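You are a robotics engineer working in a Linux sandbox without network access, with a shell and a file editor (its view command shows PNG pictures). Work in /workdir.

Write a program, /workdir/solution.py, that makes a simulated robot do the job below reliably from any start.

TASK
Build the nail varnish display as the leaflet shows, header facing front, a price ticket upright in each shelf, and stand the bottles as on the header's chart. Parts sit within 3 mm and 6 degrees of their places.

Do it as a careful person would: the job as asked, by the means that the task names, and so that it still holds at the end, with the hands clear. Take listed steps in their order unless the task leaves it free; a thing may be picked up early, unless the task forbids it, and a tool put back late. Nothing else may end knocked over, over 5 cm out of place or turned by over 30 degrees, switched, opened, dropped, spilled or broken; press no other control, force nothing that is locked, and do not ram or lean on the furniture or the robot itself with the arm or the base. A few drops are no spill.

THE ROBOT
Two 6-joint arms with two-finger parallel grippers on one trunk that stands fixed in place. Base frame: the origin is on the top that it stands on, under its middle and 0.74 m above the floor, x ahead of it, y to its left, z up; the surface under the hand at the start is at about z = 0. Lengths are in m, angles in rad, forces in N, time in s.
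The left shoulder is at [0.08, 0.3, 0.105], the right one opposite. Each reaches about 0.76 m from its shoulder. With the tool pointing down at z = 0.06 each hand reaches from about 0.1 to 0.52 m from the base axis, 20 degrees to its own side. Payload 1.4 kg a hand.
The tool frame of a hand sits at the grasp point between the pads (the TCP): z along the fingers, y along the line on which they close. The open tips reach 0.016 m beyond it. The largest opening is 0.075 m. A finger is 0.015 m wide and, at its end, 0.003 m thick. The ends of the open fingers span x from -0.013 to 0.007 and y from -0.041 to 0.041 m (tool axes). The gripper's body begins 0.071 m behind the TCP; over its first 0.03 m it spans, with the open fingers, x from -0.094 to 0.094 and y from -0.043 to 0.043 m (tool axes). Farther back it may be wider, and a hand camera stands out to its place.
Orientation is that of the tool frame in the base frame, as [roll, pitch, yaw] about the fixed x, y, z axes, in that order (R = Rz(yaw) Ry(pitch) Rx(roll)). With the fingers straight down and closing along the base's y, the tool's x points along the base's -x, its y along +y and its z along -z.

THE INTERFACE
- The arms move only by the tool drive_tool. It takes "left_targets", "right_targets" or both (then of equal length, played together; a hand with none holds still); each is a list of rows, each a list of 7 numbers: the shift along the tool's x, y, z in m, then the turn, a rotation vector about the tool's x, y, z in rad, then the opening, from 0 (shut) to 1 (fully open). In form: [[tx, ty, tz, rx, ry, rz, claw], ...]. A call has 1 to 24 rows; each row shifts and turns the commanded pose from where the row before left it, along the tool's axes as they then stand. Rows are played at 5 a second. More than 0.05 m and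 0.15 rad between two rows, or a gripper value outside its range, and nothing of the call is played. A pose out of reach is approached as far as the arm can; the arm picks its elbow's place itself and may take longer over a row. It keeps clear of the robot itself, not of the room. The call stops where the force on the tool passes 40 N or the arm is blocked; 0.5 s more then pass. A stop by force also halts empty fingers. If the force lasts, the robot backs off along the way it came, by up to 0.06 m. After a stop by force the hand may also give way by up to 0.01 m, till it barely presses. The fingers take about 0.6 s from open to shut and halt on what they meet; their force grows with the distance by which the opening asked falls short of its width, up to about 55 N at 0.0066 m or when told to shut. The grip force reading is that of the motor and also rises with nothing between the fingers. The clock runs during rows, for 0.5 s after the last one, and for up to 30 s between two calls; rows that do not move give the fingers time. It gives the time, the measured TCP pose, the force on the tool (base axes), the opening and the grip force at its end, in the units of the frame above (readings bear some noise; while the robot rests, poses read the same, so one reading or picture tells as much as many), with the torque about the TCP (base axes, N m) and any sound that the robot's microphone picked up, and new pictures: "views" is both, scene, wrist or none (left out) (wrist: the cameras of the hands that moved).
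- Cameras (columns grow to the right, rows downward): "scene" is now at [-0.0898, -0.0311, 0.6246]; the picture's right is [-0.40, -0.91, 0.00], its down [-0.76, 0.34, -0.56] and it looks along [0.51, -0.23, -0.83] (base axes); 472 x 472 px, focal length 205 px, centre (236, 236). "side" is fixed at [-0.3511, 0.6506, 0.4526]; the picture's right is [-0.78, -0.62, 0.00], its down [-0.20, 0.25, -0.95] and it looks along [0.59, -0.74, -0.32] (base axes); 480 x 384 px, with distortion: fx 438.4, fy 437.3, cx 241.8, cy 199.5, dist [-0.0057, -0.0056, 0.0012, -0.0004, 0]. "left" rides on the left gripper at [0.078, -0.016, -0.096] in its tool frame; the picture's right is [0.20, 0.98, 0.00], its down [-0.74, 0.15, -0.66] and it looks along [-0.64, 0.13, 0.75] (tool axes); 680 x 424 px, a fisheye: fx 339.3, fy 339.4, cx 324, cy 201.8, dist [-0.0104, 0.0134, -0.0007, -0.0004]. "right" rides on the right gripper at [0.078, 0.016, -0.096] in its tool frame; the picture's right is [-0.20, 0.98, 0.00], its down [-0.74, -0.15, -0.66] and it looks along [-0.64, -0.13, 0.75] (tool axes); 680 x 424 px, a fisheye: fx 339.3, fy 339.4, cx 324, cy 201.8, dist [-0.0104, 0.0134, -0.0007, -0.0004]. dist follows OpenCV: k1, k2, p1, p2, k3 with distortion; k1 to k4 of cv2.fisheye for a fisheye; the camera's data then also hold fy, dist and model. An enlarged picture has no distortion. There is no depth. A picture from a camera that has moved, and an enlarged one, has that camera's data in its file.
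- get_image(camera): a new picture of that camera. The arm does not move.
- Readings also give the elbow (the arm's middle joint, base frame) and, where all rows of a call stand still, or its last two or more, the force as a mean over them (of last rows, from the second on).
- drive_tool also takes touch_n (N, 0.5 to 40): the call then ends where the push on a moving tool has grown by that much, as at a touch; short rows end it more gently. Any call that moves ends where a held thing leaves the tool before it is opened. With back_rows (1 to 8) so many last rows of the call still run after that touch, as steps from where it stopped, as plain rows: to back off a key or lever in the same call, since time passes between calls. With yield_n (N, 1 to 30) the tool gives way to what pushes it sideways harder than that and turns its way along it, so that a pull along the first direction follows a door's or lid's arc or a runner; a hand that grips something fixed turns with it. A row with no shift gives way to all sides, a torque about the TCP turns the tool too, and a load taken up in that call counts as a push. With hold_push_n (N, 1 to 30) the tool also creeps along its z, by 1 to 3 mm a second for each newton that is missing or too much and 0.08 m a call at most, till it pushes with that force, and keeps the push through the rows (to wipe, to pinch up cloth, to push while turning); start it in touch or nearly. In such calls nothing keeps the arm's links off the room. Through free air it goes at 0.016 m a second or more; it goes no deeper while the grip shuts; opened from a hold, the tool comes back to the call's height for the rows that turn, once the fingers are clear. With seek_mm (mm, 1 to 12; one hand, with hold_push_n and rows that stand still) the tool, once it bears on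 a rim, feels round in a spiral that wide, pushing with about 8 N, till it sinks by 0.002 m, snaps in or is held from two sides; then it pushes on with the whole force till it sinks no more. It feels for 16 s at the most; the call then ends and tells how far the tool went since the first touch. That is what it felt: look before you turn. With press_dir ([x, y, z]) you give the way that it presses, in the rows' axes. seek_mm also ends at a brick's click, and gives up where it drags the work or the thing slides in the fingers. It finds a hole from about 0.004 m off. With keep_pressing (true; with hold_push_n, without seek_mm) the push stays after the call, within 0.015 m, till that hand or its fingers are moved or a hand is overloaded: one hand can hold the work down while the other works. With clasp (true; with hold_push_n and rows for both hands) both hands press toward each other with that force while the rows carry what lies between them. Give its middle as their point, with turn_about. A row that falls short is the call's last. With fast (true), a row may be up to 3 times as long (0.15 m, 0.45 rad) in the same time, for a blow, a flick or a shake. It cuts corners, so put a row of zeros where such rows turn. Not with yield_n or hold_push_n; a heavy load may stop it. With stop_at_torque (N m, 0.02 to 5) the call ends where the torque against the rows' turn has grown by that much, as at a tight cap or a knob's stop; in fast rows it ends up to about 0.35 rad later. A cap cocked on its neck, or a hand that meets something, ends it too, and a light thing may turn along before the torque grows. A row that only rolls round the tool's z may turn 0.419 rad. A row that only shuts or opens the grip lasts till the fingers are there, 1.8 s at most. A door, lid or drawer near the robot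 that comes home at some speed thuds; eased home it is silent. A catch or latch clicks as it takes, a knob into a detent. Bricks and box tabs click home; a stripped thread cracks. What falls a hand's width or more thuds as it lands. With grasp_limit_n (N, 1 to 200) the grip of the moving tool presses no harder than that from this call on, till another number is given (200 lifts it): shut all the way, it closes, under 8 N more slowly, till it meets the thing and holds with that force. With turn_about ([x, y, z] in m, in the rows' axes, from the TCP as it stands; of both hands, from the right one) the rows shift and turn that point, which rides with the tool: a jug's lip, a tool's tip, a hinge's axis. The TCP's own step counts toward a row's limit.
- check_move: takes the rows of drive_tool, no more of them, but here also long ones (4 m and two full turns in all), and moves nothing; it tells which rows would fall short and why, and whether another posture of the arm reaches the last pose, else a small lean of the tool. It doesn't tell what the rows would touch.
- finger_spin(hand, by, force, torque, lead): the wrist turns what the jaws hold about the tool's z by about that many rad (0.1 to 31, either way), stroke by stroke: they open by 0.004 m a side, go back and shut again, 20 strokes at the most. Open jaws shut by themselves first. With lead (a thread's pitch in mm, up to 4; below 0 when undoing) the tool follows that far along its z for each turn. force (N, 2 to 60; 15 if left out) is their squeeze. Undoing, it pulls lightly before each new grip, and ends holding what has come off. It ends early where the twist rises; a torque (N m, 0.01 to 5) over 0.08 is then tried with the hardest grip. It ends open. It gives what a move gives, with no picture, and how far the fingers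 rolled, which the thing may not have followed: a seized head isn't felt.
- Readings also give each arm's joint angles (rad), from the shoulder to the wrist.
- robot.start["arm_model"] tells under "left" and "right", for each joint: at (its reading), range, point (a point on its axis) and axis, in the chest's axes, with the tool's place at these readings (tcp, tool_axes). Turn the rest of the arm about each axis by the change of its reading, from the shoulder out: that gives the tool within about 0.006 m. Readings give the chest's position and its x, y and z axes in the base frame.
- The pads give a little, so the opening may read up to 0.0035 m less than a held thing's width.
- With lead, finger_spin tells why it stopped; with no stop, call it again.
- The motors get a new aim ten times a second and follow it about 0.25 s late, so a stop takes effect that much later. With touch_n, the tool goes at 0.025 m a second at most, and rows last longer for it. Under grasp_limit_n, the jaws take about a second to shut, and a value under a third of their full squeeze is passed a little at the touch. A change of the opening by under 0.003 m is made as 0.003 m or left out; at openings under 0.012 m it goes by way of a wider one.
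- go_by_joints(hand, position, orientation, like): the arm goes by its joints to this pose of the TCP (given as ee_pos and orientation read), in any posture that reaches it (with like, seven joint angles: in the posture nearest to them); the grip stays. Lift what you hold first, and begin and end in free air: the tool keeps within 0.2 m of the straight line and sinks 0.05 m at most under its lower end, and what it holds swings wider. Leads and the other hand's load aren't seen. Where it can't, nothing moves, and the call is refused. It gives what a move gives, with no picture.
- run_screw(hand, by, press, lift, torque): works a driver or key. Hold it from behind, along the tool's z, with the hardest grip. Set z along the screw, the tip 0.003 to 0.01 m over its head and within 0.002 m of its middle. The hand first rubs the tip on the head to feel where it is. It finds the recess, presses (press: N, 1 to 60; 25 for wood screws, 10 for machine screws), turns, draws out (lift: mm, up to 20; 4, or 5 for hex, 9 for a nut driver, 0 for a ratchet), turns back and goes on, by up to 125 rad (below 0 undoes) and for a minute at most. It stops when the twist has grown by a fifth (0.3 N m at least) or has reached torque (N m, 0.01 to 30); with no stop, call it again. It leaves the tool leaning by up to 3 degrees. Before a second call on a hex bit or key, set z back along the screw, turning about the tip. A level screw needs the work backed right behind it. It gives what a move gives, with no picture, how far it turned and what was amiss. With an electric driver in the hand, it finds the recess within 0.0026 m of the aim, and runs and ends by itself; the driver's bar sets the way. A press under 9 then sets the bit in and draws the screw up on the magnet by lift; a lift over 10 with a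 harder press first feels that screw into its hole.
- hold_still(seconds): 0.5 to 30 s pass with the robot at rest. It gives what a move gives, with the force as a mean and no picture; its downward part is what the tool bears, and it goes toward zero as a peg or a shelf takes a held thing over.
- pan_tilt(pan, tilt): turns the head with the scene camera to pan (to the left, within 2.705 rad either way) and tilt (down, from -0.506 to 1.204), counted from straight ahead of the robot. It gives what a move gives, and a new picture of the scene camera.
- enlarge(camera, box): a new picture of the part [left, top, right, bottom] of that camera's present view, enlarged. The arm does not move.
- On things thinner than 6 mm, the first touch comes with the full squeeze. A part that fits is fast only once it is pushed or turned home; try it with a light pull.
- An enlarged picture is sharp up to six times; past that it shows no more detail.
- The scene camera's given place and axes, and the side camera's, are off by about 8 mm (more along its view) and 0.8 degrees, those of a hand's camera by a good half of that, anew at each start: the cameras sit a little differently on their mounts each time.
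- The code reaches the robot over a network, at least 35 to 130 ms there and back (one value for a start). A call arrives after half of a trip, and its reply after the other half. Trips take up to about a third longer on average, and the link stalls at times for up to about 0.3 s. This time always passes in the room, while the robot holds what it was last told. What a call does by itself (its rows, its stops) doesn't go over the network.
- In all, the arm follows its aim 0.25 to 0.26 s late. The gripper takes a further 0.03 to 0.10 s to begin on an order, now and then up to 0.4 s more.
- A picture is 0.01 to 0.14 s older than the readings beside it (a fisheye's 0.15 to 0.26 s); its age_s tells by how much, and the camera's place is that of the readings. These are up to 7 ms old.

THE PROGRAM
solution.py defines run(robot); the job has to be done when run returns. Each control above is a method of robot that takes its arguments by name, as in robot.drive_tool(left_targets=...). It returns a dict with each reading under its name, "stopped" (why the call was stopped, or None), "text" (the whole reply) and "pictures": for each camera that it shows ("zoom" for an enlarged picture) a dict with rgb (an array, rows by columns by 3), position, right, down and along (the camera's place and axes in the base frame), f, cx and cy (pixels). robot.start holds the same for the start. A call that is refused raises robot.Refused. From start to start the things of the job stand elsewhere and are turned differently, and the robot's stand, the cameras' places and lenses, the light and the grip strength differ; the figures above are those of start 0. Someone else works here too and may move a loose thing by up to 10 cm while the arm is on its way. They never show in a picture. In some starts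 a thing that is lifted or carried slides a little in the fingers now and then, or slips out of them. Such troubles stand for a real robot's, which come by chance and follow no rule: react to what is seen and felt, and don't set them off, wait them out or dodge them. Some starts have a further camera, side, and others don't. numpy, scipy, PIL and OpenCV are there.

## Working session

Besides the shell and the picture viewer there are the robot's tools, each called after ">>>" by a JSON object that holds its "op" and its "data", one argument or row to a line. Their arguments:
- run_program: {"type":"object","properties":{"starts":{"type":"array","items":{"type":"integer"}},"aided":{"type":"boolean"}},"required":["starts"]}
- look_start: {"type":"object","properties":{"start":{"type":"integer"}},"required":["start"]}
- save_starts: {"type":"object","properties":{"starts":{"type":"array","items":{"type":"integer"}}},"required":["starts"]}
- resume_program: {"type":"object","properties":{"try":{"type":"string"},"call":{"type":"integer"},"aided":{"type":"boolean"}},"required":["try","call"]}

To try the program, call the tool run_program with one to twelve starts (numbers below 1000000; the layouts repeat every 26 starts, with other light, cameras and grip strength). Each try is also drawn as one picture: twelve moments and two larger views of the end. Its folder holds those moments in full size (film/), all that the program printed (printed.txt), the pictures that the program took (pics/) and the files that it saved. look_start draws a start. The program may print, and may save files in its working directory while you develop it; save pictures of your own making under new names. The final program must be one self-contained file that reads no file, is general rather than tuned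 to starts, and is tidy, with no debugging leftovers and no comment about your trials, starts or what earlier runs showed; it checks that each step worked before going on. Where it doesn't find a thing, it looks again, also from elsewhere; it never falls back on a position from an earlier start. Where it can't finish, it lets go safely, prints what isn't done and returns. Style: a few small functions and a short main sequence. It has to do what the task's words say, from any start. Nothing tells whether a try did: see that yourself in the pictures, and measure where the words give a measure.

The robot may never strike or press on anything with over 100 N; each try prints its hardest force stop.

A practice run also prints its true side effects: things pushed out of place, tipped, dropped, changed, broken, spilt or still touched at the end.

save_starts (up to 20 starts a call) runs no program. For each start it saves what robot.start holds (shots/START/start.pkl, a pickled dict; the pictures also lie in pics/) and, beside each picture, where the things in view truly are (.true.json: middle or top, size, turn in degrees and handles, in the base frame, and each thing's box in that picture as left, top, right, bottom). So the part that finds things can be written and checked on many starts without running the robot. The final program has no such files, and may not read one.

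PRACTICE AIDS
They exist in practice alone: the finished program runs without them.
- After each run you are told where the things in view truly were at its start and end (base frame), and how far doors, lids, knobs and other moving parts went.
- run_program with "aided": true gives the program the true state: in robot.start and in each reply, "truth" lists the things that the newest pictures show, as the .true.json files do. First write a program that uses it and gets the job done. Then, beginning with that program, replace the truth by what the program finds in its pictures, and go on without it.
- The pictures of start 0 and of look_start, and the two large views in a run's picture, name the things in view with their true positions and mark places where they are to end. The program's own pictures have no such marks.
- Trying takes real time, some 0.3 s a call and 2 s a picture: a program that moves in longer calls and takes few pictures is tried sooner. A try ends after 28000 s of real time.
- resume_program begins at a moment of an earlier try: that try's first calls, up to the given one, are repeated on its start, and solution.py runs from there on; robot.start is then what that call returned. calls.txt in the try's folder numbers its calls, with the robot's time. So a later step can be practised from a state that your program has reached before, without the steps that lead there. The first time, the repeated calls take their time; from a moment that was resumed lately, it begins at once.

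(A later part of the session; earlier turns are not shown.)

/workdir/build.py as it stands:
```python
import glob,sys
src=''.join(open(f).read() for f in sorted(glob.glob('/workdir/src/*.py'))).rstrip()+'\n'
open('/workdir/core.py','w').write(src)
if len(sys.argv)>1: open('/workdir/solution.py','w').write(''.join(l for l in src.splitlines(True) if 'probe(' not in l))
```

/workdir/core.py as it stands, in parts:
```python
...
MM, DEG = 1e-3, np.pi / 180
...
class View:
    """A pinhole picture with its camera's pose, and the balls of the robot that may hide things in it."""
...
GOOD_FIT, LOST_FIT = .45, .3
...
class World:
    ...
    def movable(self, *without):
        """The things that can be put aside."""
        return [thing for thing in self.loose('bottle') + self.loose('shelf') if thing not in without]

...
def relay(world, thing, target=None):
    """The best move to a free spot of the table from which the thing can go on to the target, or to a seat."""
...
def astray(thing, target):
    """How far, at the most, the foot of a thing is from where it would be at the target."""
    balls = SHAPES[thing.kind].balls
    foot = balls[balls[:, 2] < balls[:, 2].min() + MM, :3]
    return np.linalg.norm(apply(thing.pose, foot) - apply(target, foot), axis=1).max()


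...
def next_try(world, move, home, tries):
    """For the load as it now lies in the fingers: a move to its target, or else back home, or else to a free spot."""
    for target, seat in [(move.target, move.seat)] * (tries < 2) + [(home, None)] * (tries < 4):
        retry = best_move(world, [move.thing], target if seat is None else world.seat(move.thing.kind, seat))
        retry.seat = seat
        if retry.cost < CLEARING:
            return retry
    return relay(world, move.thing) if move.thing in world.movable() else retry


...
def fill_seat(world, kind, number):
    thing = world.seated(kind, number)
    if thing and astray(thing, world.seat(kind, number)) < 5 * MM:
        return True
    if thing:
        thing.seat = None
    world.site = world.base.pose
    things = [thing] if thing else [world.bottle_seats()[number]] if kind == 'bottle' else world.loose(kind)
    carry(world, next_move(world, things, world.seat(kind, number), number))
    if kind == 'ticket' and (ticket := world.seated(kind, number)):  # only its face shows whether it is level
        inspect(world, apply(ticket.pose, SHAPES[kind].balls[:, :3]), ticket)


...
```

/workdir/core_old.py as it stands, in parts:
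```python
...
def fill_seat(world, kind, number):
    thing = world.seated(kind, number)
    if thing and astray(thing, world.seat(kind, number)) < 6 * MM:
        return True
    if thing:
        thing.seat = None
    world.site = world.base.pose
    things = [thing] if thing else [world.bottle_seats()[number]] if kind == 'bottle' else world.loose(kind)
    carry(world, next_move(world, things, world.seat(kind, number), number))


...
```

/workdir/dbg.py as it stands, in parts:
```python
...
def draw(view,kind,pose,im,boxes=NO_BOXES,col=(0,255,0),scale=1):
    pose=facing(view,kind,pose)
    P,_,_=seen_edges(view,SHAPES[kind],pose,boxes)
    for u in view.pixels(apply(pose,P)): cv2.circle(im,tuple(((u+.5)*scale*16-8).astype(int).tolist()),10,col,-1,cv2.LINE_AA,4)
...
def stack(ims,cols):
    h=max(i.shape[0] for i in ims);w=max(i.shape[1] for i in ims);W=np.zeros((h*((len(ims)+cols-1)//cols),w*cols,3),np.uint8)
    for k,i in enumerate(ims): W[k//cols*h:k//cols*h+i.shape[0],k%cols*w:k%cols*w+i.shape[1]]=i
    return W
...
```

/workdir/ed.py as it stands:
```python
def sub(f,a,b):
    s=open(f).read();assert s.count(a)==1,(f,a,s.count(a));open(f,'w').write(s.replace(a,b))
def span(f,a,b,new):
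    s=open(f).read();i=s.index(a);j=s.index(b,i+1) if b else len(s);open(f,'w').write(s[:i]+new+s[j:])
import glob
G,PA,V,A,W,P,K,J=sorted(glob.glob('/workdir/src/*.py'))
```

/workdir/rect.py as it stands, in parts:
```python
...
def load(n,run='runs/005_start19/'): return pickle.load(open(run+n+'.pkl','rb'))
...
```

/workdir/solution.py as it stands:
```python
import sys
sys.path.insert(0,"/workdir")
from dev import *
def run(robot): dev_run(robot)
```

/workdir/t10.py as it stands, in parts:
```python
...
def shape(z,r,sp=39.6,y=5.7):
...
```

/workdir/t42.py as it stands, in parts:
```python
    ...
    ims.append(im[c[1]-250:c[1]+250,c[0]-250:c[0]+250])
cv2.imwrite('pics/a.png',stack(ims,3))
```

```bash
cd /workdir && cut -c1-200 runs/043_start218/log.txt; ls runs/043_start218/looks | tr '\n' ' '
```

```text
 370    0 c429 RESUME runs/042_start218/w429.pkl
 370    0 c429 CHECKPOINT
 377    0 c429 MOVE shelf 0 left 3.1 (324 99 34 y-98) -> (323 98 30 y-98) pad(0 6 19) w58 tilt 42
 385  715 c436 look 001 left ba:0.46/0.40 sh:0.75/0.98 
 394  726 c445 look 002 left ba:0.45/0.42 sh*:0.67/0.92 si1:0.79/0.10 si0:0.76/0.06 
 394  726 c445   gap 53.4 hold -0.1 0.8 -0.6 -0.2 -0.0 0.2
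 400  730 c448 look 003 left ba:0.51/0.45 sh*:0.68/0.93 si1:0.77/0.14 si0:0.82/0.10 
 412  745 c455 look 004 left ba:0.51/0.46 sh*:0.68/0.93 si1:0.79/0.15 si0:0.81/0.12 
 418  754 c459    peck goal 3 0.1 -0.8 3.6 -0.0 -0.1 -0.2 aside [0. 0.] way 0
 421  757 c461    peck goal -3 -0.9 0.8 0.3 0.2 -0.0 -0.1 aside [0. 0.] way 0
 421  757 c461   lower 0.3 calls 7
 423  757 c462 look 005 left ba:0.41/0.39 sh*:0.66/0.92 si1:0.58/0.10 
 429  763 c469 look 006 left ba:0.44/0.41 sh0:0.73/0.99 
 429  763 c469   placed 0.1 1.3 0.1 0.0 0.1 -0.3
 429  763 c469 CHECKPOINT
 429  763 c469 MOVE header 0 right 3.1 (532 289 6 y-89) -> (447 81 90 y-98) pad(68 0 95) w3 tilt 80
 437  778 c478 look 007 right he:0.70/0.70 
 453  800 c493 look 008 right he*:0.75/0.32 
 454  800 c494 TEXT taken
 455  800 c495 glance 009g ba:0.00/0.00 he*:0.86/0.77 si1:0.00/0.00 si0:0.72/0.17 base 0.0 0.0 0.0 0.0 0.0 0.0 | load -1.1 -0.5 -0.5 -0.1 1.8 -0.5 | -0.0 -0.3
 455  800 c495   gap 2.1 hold 3.9 -1.3 -7.3 -0.7 -1.4 0.0
 462  807 c498 look 010 right he*:0.72/0.42 
 465  807 c500 glance 011g ba:0.72/0.42 he*:0.86/0.85 si1:0.70/0.17 si0:0.62/0.15 base 0.4 -0.4 3.4 -0.0 0.1 -0.2 | load -1.8 0.2 0.0 0.2 0.7 -0.2 | 1.0 0.4
 482  823 c507 look 012 right he*:0.73/0.32 
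 484  823 c509 glance 013g ba:0.69/0.41 he*:0.86/0.87 si1:0.60/0.25 si0:0.63/0.24 base 0.4 -0.4 3.5 -0.0 0.1 -0.2 | load -1.5 1.2 0.8 0.3 1.3 -0.7 | -0.4 -0.5
 493  833 c513    peck goal 12 0.6 -0.8 19.1 0.4 0.4 -0.0 aside [0. 0.] way 0
 495  833 c514 look 014 right he*:0.74/0.32 
 497  833 c516 glance 015g ba:0.70/0.44 he*:0.85/0.85 si1:0.65/0.18 si0:0.72/0.18 base 0.5 -0.4 3.5 0.0 0.1 -0.2 | load -1.7 0.8 1.2 0.2 1.2 -0.6 | -0.6 -0.5
 497  833 c516    peck goal 12 -0.0 -1.3 19.4 0.4 0.5 0.0 aside [0. 0.] way 0
 515  848 c524    peck goal 12 -0.3 -0.5 16.2 0.3 0.3 0.0 aside [-0.4  0.5] way 0
 517  848 c525 look 016 right he*:0.73/0.32 
 519  848 c527 glance 017g ba:0.69/0.42 he*:0.85/0.85 si1:0.67/0.15 si0:0.72/0.14 base 0.6 -0.4 3.4 -0.0 0.1 -0.2 | load -3.0 -0.1 0.7 0.2 1.3 -0.3 | -0.4 -0.8
 519  848 c527    peck goal 12 -1.6 -1.5 15.7 0.3 0.2 0.3 aside [-0.4  0.5] way 0
 530  859 c533    peck goal 4 -0.3 -1.3 9.0 0.2 0.2 0.1 aside [-0.4  0.5] way 0
 532  859 c534 look 018 right he*:0.74/0.39 
 534  859 c536 glance 019g ba:0.70/0.42 he*:0.85/0.85 si1:0.70/0.13 si0:0.74/0.12 base 0.5 -0.3 3.3 -0.0 0.1 -0.2 | load -1.6 -0.2 0.6 0.1 1.0 -0.2 | -0.3 -0.6
 534  859 c536    peck goal 4 0.4 0.8 9.0 0.3 0.2 -0.1 aside [-0.4  0.5] way 0
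 547  871 c542    peck goal -3 0.6 0.2 2.1 0.5 0.3 -0.1 aside [-0.4  0.5] way 0
 547  871 c542   lower 2.1 calls 36
 549  871 c543 look 020 right he*:0.74/0.31 
 551  871 c545 glance 021g ba:0.68/0.42 he*:0.85/0.75 si1:0.69/0.13 si0:0.70/0.12 base 0.4 -0.2 3.2 0.0 0.1 -0.2 | load -2.6 0.5 1.5 0.1 1.5 -0.6 | -0.3 -0.2
 558  879 c552 look 022 right he0:0.80/0.69 
 558  879 c552   placed -0.4 0.7 0.6 -0.0 -0.5 0.3
 558  879 c552 CHECKPOINT
001.jpg 001.pkl 002.jpg 002.pkl 003.jpg 003.pkl 004.jpg 004.pkl 005.jpg 005.pkl 006.jpg 006.pkl 007.jpg 007.pkl 008.jpg 008.pkl 009g.jpg 009g.pkl 010.jpg 010.pkl 011g.jpg 011g.pkl 012.jpg 012.pkl 013g.jpg 013g.pkl 014.jpg 014.pkl 015g.jpg 015g.pkl 016.jpg 016.pkl 017g.jpg 017g.pkl 018.jpg 018.pkl 019g.jpg 019g.pkl 020.jpg 020.pkl 021g.jpg 021g.pkl 022.jpg 022.pkl 
```

```bash
cd /workdir && cat > t52.py <<'EOF'
"""t52.py run_start name... : upscaled glance overlays"""
import sys,pickle
from dbg import *
ims=[]
for n in sys.argv[2:]:
    d=pickle.load(open('runs/%s/looks/%s.pkl'%(sys.argv[1],n),'rb'))
    rgb=cv2.imdecode(d['rgb'],1);L=np.array([[d['focal'],0,d['centre'][0]],[0,d['focal'],d['centre'][1]],[0,0,1]])
    v=View(rgb,d['pose'],L,d['balls']);s=1000/rgb.shape[0]
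    im=cv2.resize(rgb[...,::-1],None,fx=s,fy=s,interpolation=cv2.INTER_CUBIC)
    for f,b in zip(d['fits'],d['boxes']): draw(v,f[0],f[1],im,b,(0,255,0) if f[2]>GOOD_FIT else (0,0,255),s)
    cv2.putText(im,n,(5,20),0,.6,(0,255,255),2);ims.append(im)
cv2.imwrite('pics/a.png',stack(ims,2))
EOF
python3 t52.py 043_start218 015g 019g
```

```text
(no output)
```

View /workdir/pics/a.png

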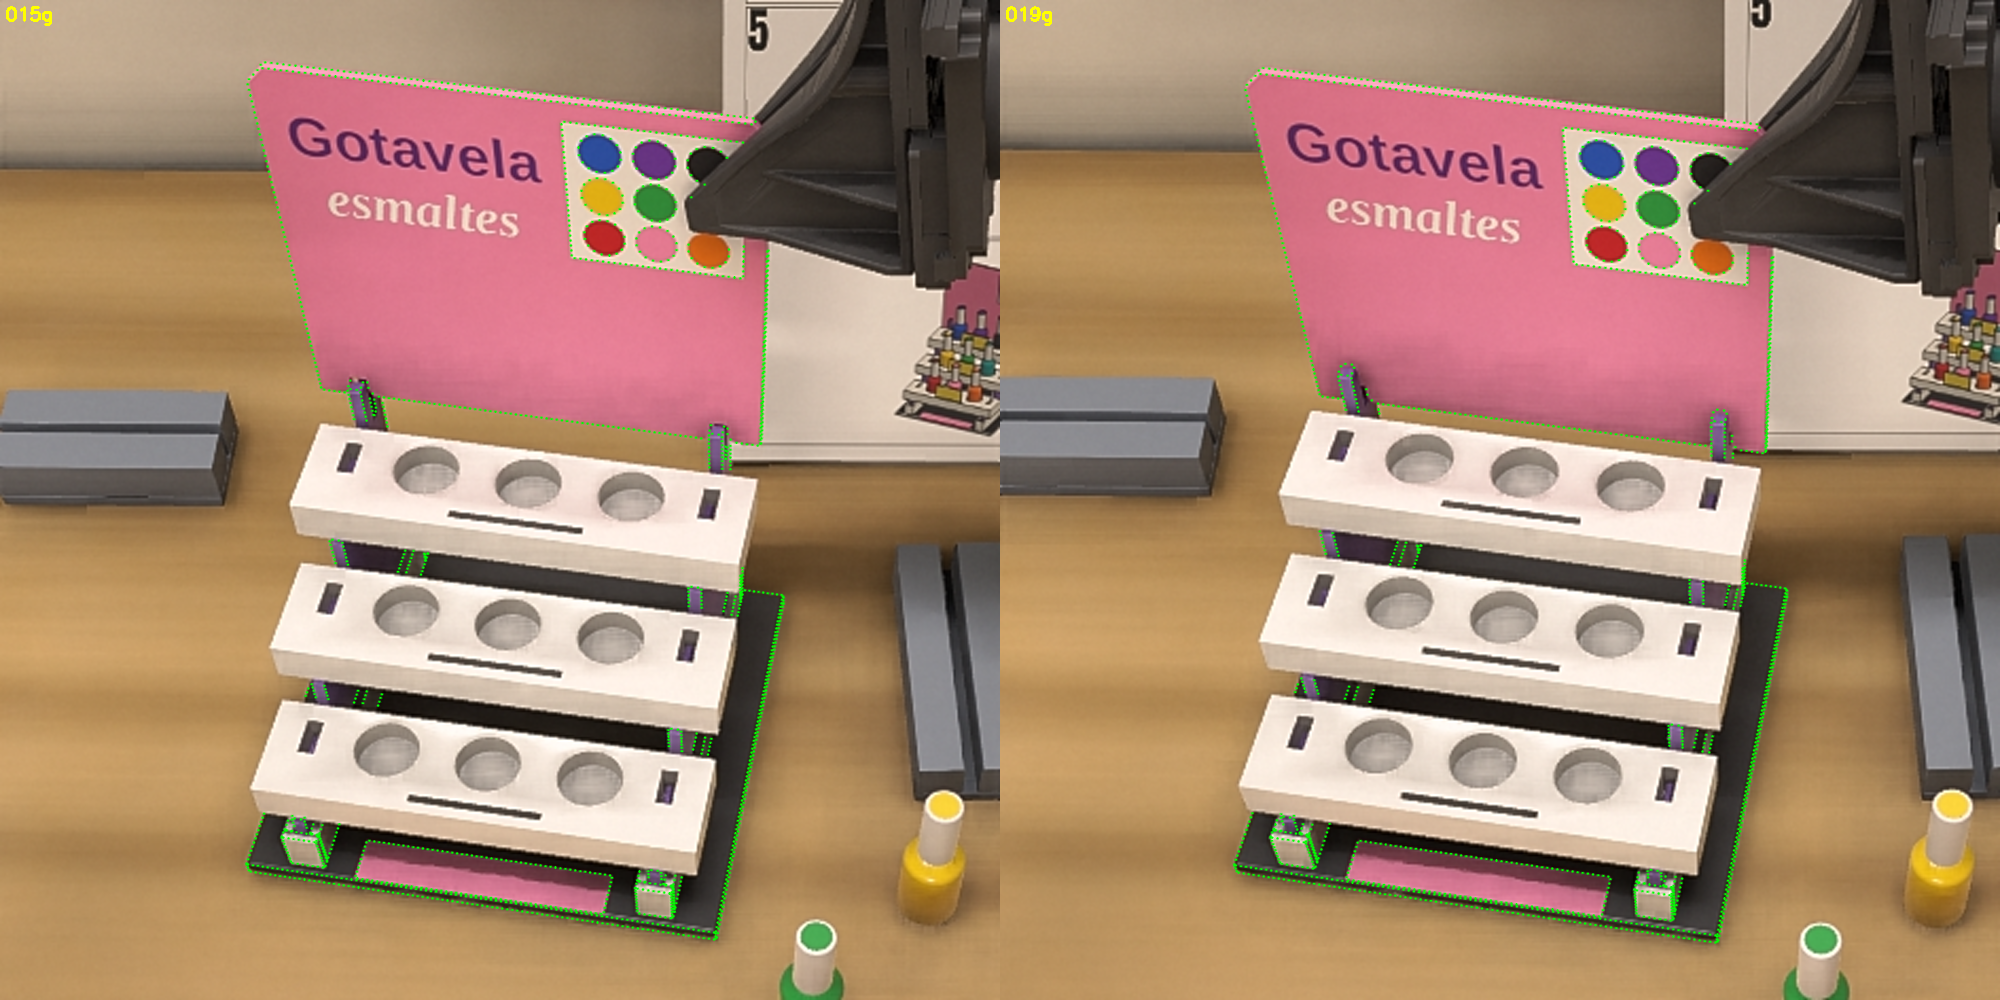

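```bash
cd /workdir && cat > /tmp/e.py <<'EOF'
from ed import *
sub(J,"astray(thing, world.seat(kind, number)) < 5 * MM","astray(thing, world.seat(kind, number)) < 6 * MM")
sub(K,"""    for target, seat in [(move.target, move.seat)] * (tries < 2) + [(home, None)] * (tries < 4):
""","""    movable = move.thing in world.movable()
    for target, seat in [(move.target, move.seat)] * (tries < 2) + [(home, None)] * (tries < 4 or not movable):
""")
sub(K,"return relay(world, move.thing) if move.thing in world.movable() else retry","return relay(world, move.thing) if movable else retry")
EOF
python3 /tmp/e.py && python3 build.py && python3 -c "import dev"
```

```text
(no output)
```

>>> {"op": "run_program", "data": {
  "starts": [215,217,219,220,221,223,224,225],
  "aided": true
}}

```text
start 215: the program ran to its end; ended at 1534 s after 981 calls; force stops 0; side effects: none; picture: runs/044_start215/film.png
truly, at the start (base frame, m): black display base middle [0.379, -0.126, 0.013], turned -88.0 degrees; purple stepped side middle [0.427, -0.267, 0.062], turned -90.0 degrees; purple stepped side middle [0.426, -0.323, 0.062], turned -90.0 degrees; white shelf bar middle [0.122, -0.117, 0.008], turned -43.0 degrees; white shelf bar middle [0.169, 0.12, 0.008], turned -172.0 degrees; white shelf bar middle [0.382, 0.127, 0.008], turned 118.0 degrees; pink header card middle [0.528, -0.005, 0.074], turned -92.0 degrees; yellow price ticket middle [0.349, -0.44, 0.023], turned -106.0 degrees; yellow price ticket middle [0.397, -0.453, 0.023], turned -106.0 degrees; yellow price ticket middle [0.446, -0.467, 0.023], turned -106.0 degrees; red nail varnish middle [0.182, -0.34, 0.033], turned -86.0 degrees; pink nail varnish middle [0.313, -0.357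, 0.033], turned -64.0 degrees; orange nail varnish middle [0.181, -0.426, 0.033], turned -54.0 degrees; yellow nail varnish middle [0.238, -0.197, 0.033], turned -85.0 degrees; green nail varnish middle [0.271, -0.255, 0.033], turned -97.0 degrees; teal nail varnish middle [0.298, -0.423, 0.033], turned -174.0 degrees
truly, at the end (base frame, m): black display base middle [0.379, -0.126, 0.013], turned -88.0 degrees; purple stepped side middle [0.376, -0.056, 0.063], turned -88.0 degrees; purple stepped side middle [0.382, -0.196, 0.063], turned -88.0 degrees; white shelf bar middle [0.37, -0.126, 0.067], turned -88.0 degrees; white shelf bar middle [0.324, -0.128, 0.039], turned -88.0 degrees; white shelf bar middle [0.416, -0.124, 0.095], turned -88.0 degrees; pink header card middle [0.449, -0.123, 0.159], turned -88.0 degrees; yellow price ticket middle [0.399, -0.125, 0.109], turned 92.0 degrees; yellow price ticket middle [0.354, -0.126, 0.081], turned -87.0 degrees; yellow price ticket middle [0.308, -0.128, 0.053], turned -88.0 degrees; red nail varnish middle [0.329, -0.087, 0.069], turned 13.0 degrees; pink nail varnish middle [0.331, -0.128, 0.069], turned -6.0 degrees; orange nail varnish middle [0.332, -0.168, 0.069], turned 51.0 degrees; yellow nail varnish middle [0.375, -0.085, 0.097], turned -23.0 degrees; green nail varnish middle [0.377, -0.126, 0.097], turned -46.0 degrees; teal nail varnish middle [0.378, -0.166, 0.097], turned -154.0 degrees

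start 217: the program ran to its end; ended at 1451 s after 932 calls; force stops 0; side effects: none; picture: runs/044_start217/film.png
truly, at the start (base frame, m): black display base middle [0.338, -0.215, 0.013], turned -91.0 degrees; purple stepped side middle [0.417, -0.374, 0.062], turned -77.0 degrees; purple stepped side middle [0.429, -0.429, 0.062], turned -77.0 degrees; white shelf bar middle [0.144, -0.075, 0.008], turned 20.0 degrees; white shelf bar middle [0.204, 0.072, 0.008], turned 180.0 degrees; white shelf bar middle [0.365, 0.03, 0.008], turned -84.0 degrees; pink header card middle [0.482, -0.04, 0.074], turned -109.0 degrees; yellow price ticket middle [0.377, -0.555, 0.023], turned -102.0 degrees; yellow price ticket middle [0.426, -0.565, 0.023], turned -102.0 degrees; yellow price ticket middle [0.475, -0.576, 0.023], turned -102.0 degrees; red nail varnish middle [0.312, -0.47, 0.033], turned -93.0 degrees; pink nail varnish middle [0.188, -0.493, 0.033], turned -60.0 degrees; orange nail varnish middle [0.277, -0.619, 0.033], turned -119.0 degrees; yellow nail varnish middle [0.293, -0.349, 0.033], turned -106.0 degrees; green nail varnish middle [0.184, -0.275, 0.033], turned -48.0 degrees; teal nail varnish middle [0.314, -0.572, 0.033], turned -80.0 degrees
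truly, at the end (base frame, m): black display base middle [0.338, -0.215, 0.013], turned -91.0 degrees; purple stepped side middle [0.34, -0.144, 0.063], turned -91.0 degrees; purple stepped side middle [0.337, -0.284, 0.063], turned -91.0 degrees; white shelf bar middle [0.375, -0.215, 0.095], turned -91.0 degrees; white shelf bar middle [0.328, -0.215, 0.067], turned -91.0 degrees; white shelf bar middle [0.283, -0.214, 0.039], turned -91.0 degrees; pink header card middle [0.408, -0.216, 0.159], turned -91.0 degrees; yellow price ticket middle [0.313, -0.214, 0.081], turned 89.0 degrees; yellow price ticket middle [0.36, -0.214, 0.109], turned 89.0 degrees; yellow price ticket middle [0.268, -0.214, 0.053], turned 89.0 degrees; red nail varnish middle [0.29, -0.174, 0.069], turned -33.0 degrees; pink nail varnish middle [0.29, -0.214, 0.069], turned -17.0 degrees; orange nail varnish middle [0.289, -0.254, 0.069], turned -3.0 degrees; yellow nail varnish middle [0.336, -0.175, 0.097], turned -157.0 degrees; green nail varnish middle [0.334, -0.215, 0.097], turned -114.0 degrees; teal nail varnish middle [0.334, -0.255, 0.097], turned 2.0 degrees

start 219: the program ran to its end; ended at 1658 s after 1014 calls; force stops 0; side effects: none; picture: runs/044_start219/film.png
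truly, at the start (base frame, m): black display base middle [0.403, -0.223, 0.013], turned -88.0 degrees; purple stepped side middle [0.427, -0.372, 0.062], turned -90.0 degrees; purple stepped side middle [0.427, -0.428, 0.062], turned -90.0 degrees; white shelf bar middle [0.175, -0.132, 0.008], turned -111.0 degrees; white shelf bar middle [0.132, 0.056, 0.008], turned 131.0 degrees; white shelf bar middle [0.376, 0.024, 0.008], turned 55.0 degrees; pink header card middle [0.566, 0.015, 0.074], turned -60.0 degrees; yellow price ticket middle [0.402, -0.562, 0.023], turned -76.0 degrees; yellow price ticket middle [0.45, -0.55, 0.023], turned -76.0 degrees; yellow price ticket middle [0.499, -0.538, 0.023], turned -76.0 degrees; red nail varnish middle [0.282, -0.471, 0.033], turned -86.0 degrees; pink nail varnish middle [0.136, -0.358, 0.033], turned -74.0 degrees; orange nail varnish middle [0.164, -0.57, 0.033], turned -24.0 degrees; yellow nail varnish middle [0.226, -0.277, 0.033], turned -62.0 degrees; green nail varnish middle [0.267, -0.339, 0.033], turned -127.0 degrees; teal nail varnish middle [0.318, -0.522, 0.033], turned 62.0 degrees
truly, at the end (base frame, m): black display base middle [0.403, -0.223, 0.013], turned -88.0 degrees; purple stepped side middle [0.405, -0.292, 0.063], turned -88.0 degrees; purple stepped side middle [0.402, -0.152, 0.063], turned -88.0 degrees; white shelf bar middle [0.44, -0.221, 0.095], turned -88.0 degrees; white shelf bar middle [0.394, -0.222, 0.067], turned -88.0 degrees; white shelf bar middle [0.348, -0.224, 0.039], turned -89.0 degrees; pink header card middle [0.473, -0.221, 0.159], turned -88.0 degrees; yellow price ticket middle [0.425, -0.221, 0.109], turned 91.0 degrees; yellow price ticket middle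 [0.379, -0.222, 0.081], turned 91.0 degrees; yellow price ticket middle [0.333, -0.224, 0.053], turned 91.0 degrees; red nail varnish middle [0.354, -0.185, 0.069], turned -22.0 degrees; pink nail varnish middle [0.354, -0.224, 0.069], turned 176.0 degrees; orange nail varnish middle [0.356, -0.265, 0.069], turned 70.0 degrees; yellow nail varnish middle [0.4, -0.182, 0.097], turned -38.0 degrees; green nail varnish middle [0.401, -0.222, 0.097], turned -71.0 degrees; teal nail varnish middle [0.402, -0.261, 0.097], turned 128.0 degrees

start 220: the program ran to its end; ended at 1650 s after 1074 calls; force stops 0; side effects: none; picture: runs/044_start220/film.png
truly, at the start (base frame, m): black display base middle [0.385, 0.1, 0.013], turned -13.0 degrees; purple stepped side middle [0.418, -0.086, 0.062], turned -79.0 degrees; purple stepped side middle [0.429, -0.141, 0.062], turned -79.0 degrees; white shelf bar middle [0.156, 0.09, 0.008], turned -111.0 degrees; white shelf bar middle [0.199, 0.383, 0.008], turned 159.0 degrees; white shelf bar middle [0.402, 0.354, 0.008], turned -88.0 degrees; pink header card middle [0.582, 0.251, 0.074], turned -52.0 degrees; yellow price ticket middle [0.39, -0.277, 0.023], turned -62.0 degrees; yellow price ticket middle [0.434, -0.254, 0.023], turned -62.0 degrees; yellow price ticket middle [0.478, -0.231, 0.023], turned -62.0 degrees; red nail varnish middle [0.302, -0.156, 0.033], turned -100.0 degrees; pink nail varnish middle [0.14, -0.059, 0.033], turned -122.0 degrees; orange nail varnish middle [0.156, -0.217, 0.033], turned -63.0 degrees; yellow nail varnish middle [0.321, -0.037, 0.033], turned -78.0 degrees; green nail varnish middle [0.244, -0.04, 0.033], turned -82.0 degrees; teal nail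 varnish middle [0.317, -0.243, 0.033], turned -112.0 degrees
truly, at the end (base frame, m): black display base middle [0.385, 0.1, 0.013], turned -13.0 degrees; purple stepped side middle [0.453, 0.084, 0.063], turned -13.0 degrees; purple stepped side middle [0.317, 0.117, 0.063], turned -13.0 degrees; white shelf bar middle [0.383, 0.091, 0.067], turned -13.0 degrees; white shelf bar middle [0.393, 0.136, 0.095], turned -13.0 degrees; white shelf bar middle [0.372, 0.047, 0.039], turned -13.0 degrees; pink header card middle [0.401, 0.17, 0.159], turned -13.0 degrees; yellow price ticket middle [0.379, 0.076, 0.081], turned -13.0 degrees; yellow price ticket middle [0.389, 0.121, 0.108], turned -13.0 degrees; yellow price ticket middle [0.369, 0.032, 0.053], turned -13.0 degrees; red nail varnish middle [0.335, 0.062, 0.069], turned -15.0 degrees; pink nail varnish middle [0.374, 0.053, 0.069], turned -75.0 degrees; orange nail varnish middle [0.413, 0.043, 0.069], turned 11.0 degrees; yellow nail varnish middle [0.345, 0.107, 0.097], turned -40.0 degrees; green nail varnish middle [0.385, 0.097, 0.097], turned -102.0 degrees; teal nail varnish middle [0.424, 0.089, 0.097], turned -94.0 degrees

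start 221: the program ran to its end; ended at 3301 s after 1240 calls; force stops 0; side effects: none; picture: runs/044_start221/film.png
truly, at the start (base frame, m): black display base middle [0.35, -0.099, 0.013], turned -90.0 degrees; purple stepped side middle [0.432, -0.247, 0.062], turned -83.0 degrees; purple stepped side middle [0.439, -0.302, 0.062], turned -83.0 degrees; white shelf bar middle [0.235, 0.107, 0.008], turned -6.0 degrees; white shelf bar middle [0.158, -0.068, 0.008], turned -65.0 degrees; white shelf bar middle [0.595, -0.027, 0.008], turned -139.0 degrees; pink header card middle [0.452, 0.16, 0.074], turned -104.0 degrees; yellow price ticket middle [0.38, -0.446, 0.023], turned -70.0 degrees; yellow price ticket middle [0.427, -0.429, 0.023], turned -70.0 degrees; yellow price ticket middle [0.474, -0.412, 0.023], turned -70.0 degrees; red nail varnish middle [0.325, -0.365, 0.033], turned -84.0 degrees; pink nail varnish middle [0.182, -0.336, 0.033], turned -86.0 degrees; orange nail varnish middle [0.137, -0.467, 0.033], turned -103.0 degrees; yellow nail varnish middle [0.192, -0.203, 0.033], turned -66.0 degrees; green nail varnish middle [0.247, -0.228, 0.033], turned -110.0 degrees; teal nail varnish middle [0.311, -0.43, 0.033], turned -97.0 degrees
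truly, at the end (base frame, m): black display base middle [0.35, -0.099, 0.013], turned -89.0 degrees; purple stepped side middle [0.349, -0.029, 0.063], turned -89.0 degrees; purple stepped side middle [0.351, -0.17, 0.063], turned -89.0 degrees; white shelf bar middle [0.337, -0.118, 0.053], turned -100.0 degrees; white shelf bar middle [0.294, -0.1, 0.039], turned -89.0 degrees; white shelf bar middle [0.595, -0.027, 0.008], turned -139.0 degrees; pink header card middle [0.452, 0.16, 0.074], turned -104.0 degrees; yellow price ticket middle [0.38, -0.446, 0.023], turned -70.0 degrees; yellow price ticket middle [0.427, -0.429, 0.023], turned -70.0 degrees; yellow price ticket middle [0.474, -0.412, 0.023], turned -70.0 degrees; red nail varnish middle [0.325, -0.365, 0.033], turned -84.0 degrees; pink nail varnish middle [0.182, -0.336, 0.033], turned -86.0 degrees; orange nail varnish middle [0.137, -0.467, 0.033], turned -103.0 degrees; yellow nail varnish middle [0.192, -0.203, 0.033], turned -66.0 degrees; green nail varnish middle [0.247, -0.228, 0.033], turned -110.0 degrees; teal nail varnish middle [0.311, -0.43, 0.033], turned -97.0 degrees

start 223: the program ran to its end; ended at 2125 s after 1189 calls; force stops 0; side effects: none; picture: runs/044_start223/film.png
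truly, at the start (base frame, m): black display base middle [0.342, -0.104, 0.013], turned -81.0 degrees; purple stepped side middle [0.423, -0.283, 0.062], turned -95.0 degrees; purple stepped side middle [0.418, -0.339, 0.062], turned -95.0 degrees; white shelf bar middle [0.15, 0.14, 0.008], turned -130.0 degrees; white shelf bar middle [0.159, -0.138, 0.008], turned 63.0 degrees; white shelf bar middle [0.617, 0.089, 0.008], turned 106.0 degrees; pink header card middle [0.496, 0.129, 0.074], turned -76.0 degrees; yellow price ticket middle [0.354, -0.407, 0.023], turned -107.0 degrees; yellow price ticket middle [0.402, -0.422, 0.023], turned -107.0 degrees; yellow price ticket middle [0.449, -0.436, 0.023], turned -107.0 degrees; red nail varnish middle [0.19, -0.312, 0.033], turned -115.0 degrees; pink nail varnish middle [0.213, -0.361, 0.033], turned -76.0 degrees; yellow nail varnish middle [0.296, -0.244, 0.033], turned -78.0 degrees; green nail varnish middle [0.247, -0.27, 0.033], turned -94.0 degrees; teal nail varnish middle [0.292, -0.38, 0.033], turned -94.0 degrees; blue nail varnish middle [0.323, -0.496, 0.033], turned 145.0 degrees
truly, at the end (base frame, m): black display base middle [0.342, -0.104, 0.013], turned -81.0 degrees; purple stepped side middle [0.353, -0.173, 0.063], turned -81.0 degrees; purple stepped side middle [0.332, -0.035, 0.063], turned -81.0 degrees; white shelf bar middle [0.287, -0.113, 0.039], turned -81.0 degrees; white shelf bar middle [0.333, -0.105, 0.067], turned -81.0 degrees; white shelf bar middle [0.378, -0.099, 0.095], turned -81.0 degrees; pink header card middle [0.408, -0.093, 0.159], turned -81.0 degrees; yellow price ticket middle [0.363, -0.101, 0.109], turned 99.0 degrees; yellow price ticket middle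 [0.318, -0.107, 0.081], turned 98.0 degrees; yellow price ticket middle [0.272, -0.116, 0.053], turned 99.0 degrees; red nail varnish middle [0.287, -0.073, 0.069], turned -60.0 degrees; pink nail varnish middle [0.293, -0.112, 0.069], turned -5.0 degrees; orange nail varnish middle [0.3, -0.152, 0.069], turned -102.0 degrees; yellow nail varnish middle [0.334, -0.065, 0.097], turned -39.0 degrees; green nail varnish middle [0.34, -0.105, 0.097], turned -50.0 degrees; teal nail varnish middle [0.346, -0.144, 0.097], turned -12.0 degrees

start 224: the program ran to its end; ended at 1473 s after 963 calls; force stops 0; side effects: none; picture: runs/044_start224/film.png
truly, at the start (base frame, m): black display base middle [0.363, -0.202, 0.013], turned -90.0 degrees; purple stepped side middle [0.423, -0.348, 0.062], turned -87.0 degrees; purple stepped side middle [0.426, -0.404, 0.062], turned -87.0 degrees; white shelf bar middle [0.141, -0.107, 0.008], turned 20.0 degrees; white shelf bar middle [0.33, 0.045, 0.008], turned -83.0 degrees; white shelf bar middle [0.591, -0.16, 0.008], turned 135.0 degrees; pink header card middle [0.436, 0.001, 0.074], turned -64.0 degrees; yellow price ticket middle [0.371, -0.486, 0.023], turned -99.0 degrees; yellow price ticket middle [0.421, -0.494, 0.023], turned -99.0 degrees; yellow price ticket middle [0.47, -0.502, 0.023], turned -99.0 degrees; red nail varnish middle [0.287, -0.464, 0.033], turned -95.0 degrees; pink nail varnish middle [0.176, -0.406, 0.033], turned -95.0 degrees; orange nail varnish middle [0.356, -0.614, 0.033], turned -72.0 degrees; yellow nail varnish middle [0.202, -0.264, 0.033], turned 65.0 degrees; green nail varnish middle [0.159, -0.339, 0.033], turned -81.0 degrees; teal nail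 varnish middle [0.222, -0.475, 0.033], turned -89.0 degrees
truly, at the end (base frame, m): black display base middle [0.363, -0.202, 0.013], turned -90.0 degrees; purple stepped side middle [0.364, -0.272, 0.063], turned -90.0 degrees; purple stepped side middle [0.364, -0.132, 0.063], turned -90.0 degrees; white shelf bar middle [0.354, -0.202, 0.067], turned -90.0 degrees; white shelf bar middle [0.308, -0.202, 0.039], turned -90.0 degrees; white shelf bar middle [0.4, -0.202, 0.095], turned -90.0 degrees; pink header card middle [0.433, -0.203, 0.159], turned -90.0 degrees; yellow price ticket middle [0.384, -0.201, 0.108], turned -90.0 degrees; yellow price ticket middle [0.339, -0.202, 0.081], turned -90.0 degrees; yellow price ticket middle [0.292, -0.202, 0.053], turned 90.0 degrees; red nail varnish middle [0.315, -0.163, 0.069], turned -106.0 degrees; pink nail varnish middle [0.315, -0.201, 0.069], turned -99.0 degrees; orange nail varnish middle [0.315, -0.242, 0.069], turned -18.0 degrees; yellow nail varnish middle [0.36, -0.162, 0.097], turned 106.0 degrees; green nail varnish middle [0.36, -0.202, 0.097], turned 57.0 degrees; teal nail varnish middle [0.361, -0.243, 0.097], turned -62.0 degrees

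start 225: the program ran to its end; ended at 2023 s after 1205 calls; force stops 0; side effects: none; picture: runs/044_start225/film.png
truly, at the start (base frame, m): black display base middle [0.215, 0.123, 0.013], turned 6.0 degrees; purple stepped side middle [0.432, -0.02, 0.062], turned -107.0 degrees; purple stepped side middle [0.416, -0.073, 0.062], turned -107.0 degrees; white shelf bar middle [0.195, 0.341, 0.008], turned -108.0 degrees; white shelf bar middle [0.599, 0.287, 0.008], turned -76.0 degrees; white shelf bar middle [0.364, 0.369, 0.008], turned 94.0 degrees; pink header card middle [0.443, 0.192, 0.074], turned -112.0 degrees; yellow price ticket middle [0.355, -0.274, 0.023], turned -64.0 degrees; yellow price ticket middle [0.4, -0.252, 0.023], turned -64.0 degrees; yellow price ticket middle [0.445, -0.23, 0.023], turned -64.0 degrees; red nail varnish middle [0.347, -0.165, 0.033], turned -81.0 degrees; pink nail varnish middle [0.247, -0.159, 0.033], turned -80.0 degrees; orange nail varnish middle [0.167, -0.186, 0.033], turned -59.0 degrees; yellow nail varnish middle [0.311, -0.003, 0.033], turned -99.0 degrees; green nail varnish middle [0.169, -0.015, 0.033], turned 47.0 degrees; teal nail varnish middle [0.296, -0.183, 0.033], turned -115.0 degrees
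truly, at the end (base frame, m): black display base middle [0.215, 0.123, 0.013], turned 6.0 degrees; purple stepped side middle [0.285, 0.13, 0.063], turned 6.0 degrees; purple stepped side middle [0.146, 0.116, 0.063], turned 6.0 degrees; white shelf bar middle [0.216, 0.114, 0.067], turned 6.0 degrees; white shelf bar middle [0.212, 0.159, 0.095], turned 7.0 degrees; white shelf bar middle [0.222, 0.068, 0.039], turned 6.0 degrees; pink header card middle [0.207, 0.192, 0.159], turned 6.0 degrees; yellow price ticket middle [0.214, 0.143, 0.109], turned 7.0 degrees; yellow price ticket middle [0.398, -0.253, 0.023], turned -64.0 degrees; yellow price ticket middle [0.441, -0.157, 0.001], turned 156.0 degrees; red nail varnish middle [0.347, -0.165, 0.033], turned -81.0 degrees; pink nail varnish middle [0.247, -0.159, 0.033], turned -80.0 degrees; orange nail varnish middle [0.167, -0.186, 0.033], turned -59.0 degrees; yellow nail varnish middle [0.311, -0.003, 0.033], turned -99.0 degrees; green nail varnish middle [0.169, -0.015, 0.033], turned 47.0 degrees; teal nail varnish middle [0.296, -0.183, 0.033], turned -115.0 degrees
```

```bash
cd /workdir
python3 sumr.py 044 2>&1 | cut -c1-250 | head -70
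```

```text
== 215 (L7) real 1644 sim 1534 si:9,14 sh:7,7,7,7 he:11 ti:7,7,12 bo:7,7,7,7,16,7,7,7,25
     c270 aside-shelf
== 217 (L9) real 1569 sim 1451 si:9,9 sh:7,7,7 he:11,11 ti:12,7,16 bo:7,7,7,7,7,7,7,7,7
== 219 (L11) real 1778 sim 1658 si:9,14 sh:7,7,7 he:11 ti:26!,12,7,12 bo:16,7,7,16,7,16,16,7,16
     c393 T grab ticket is not where it was
     c489 T grab ticket is not where it was
     c494 T grab ticket is not where it was
== 220 (L12) real 1905 sim 1650 si:9,14 sh:7,7,7 he:22 ti:28,26!,26!,27,17 bo:21,16,16,7,7,25,7,7,7
== 221 (L13) real 3464 sim 3301 si:27,9 sh:7,57
     c456 T route no free way for left arm
     c456 T route no free way for left arm
     c466 LOST shelf
     c494 T refresh not found: shelf
     ... 8 more
     c1238 PRINT Stopped: not found: shelf
     c1240 CRASH Traceback (most recent call last):
== 223 (L15) real 2319 sim 2125 si:14,9 sh:7,12,7,7 he:11 ti:7,7,7 bo:16,7,12,16,7,16,7,7,16
     c133 LOST shelf
     c188 T route no free way for left arm
     c188 T route no free way for left arm
     c188 T route no free way for left arm
     ... 2 more
     c490 aside-shelf
     c741 T grab ticket is not where it was
== 224 (L16) real 1592 sim 1473 si:23,9 sh:7,7,7 he:11 ti:7,7,7 bo:16,7,7,7,7,25,7,7,7
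     c438 T grab ticket is not where it was
     c494 T grab ticket is not where it was
== 225 (L17) real 1905 sim 2023 si:14,9 sh:7,7,7 he:11 ti:7
     c355 T grab header is not where it was
     c376 T grab header is not where it was
     c523 STOPPED stopped in row 6 (right hand): held thing left tool; t
     c523 TEXT heard: thud
     ... 8 more
     c1203 PRINT Stopped: not found: ticket
     c1205 PRINT Not done: ticket 2, ticket 3, bottle 1, bottle 2, bottle 3, bott
```

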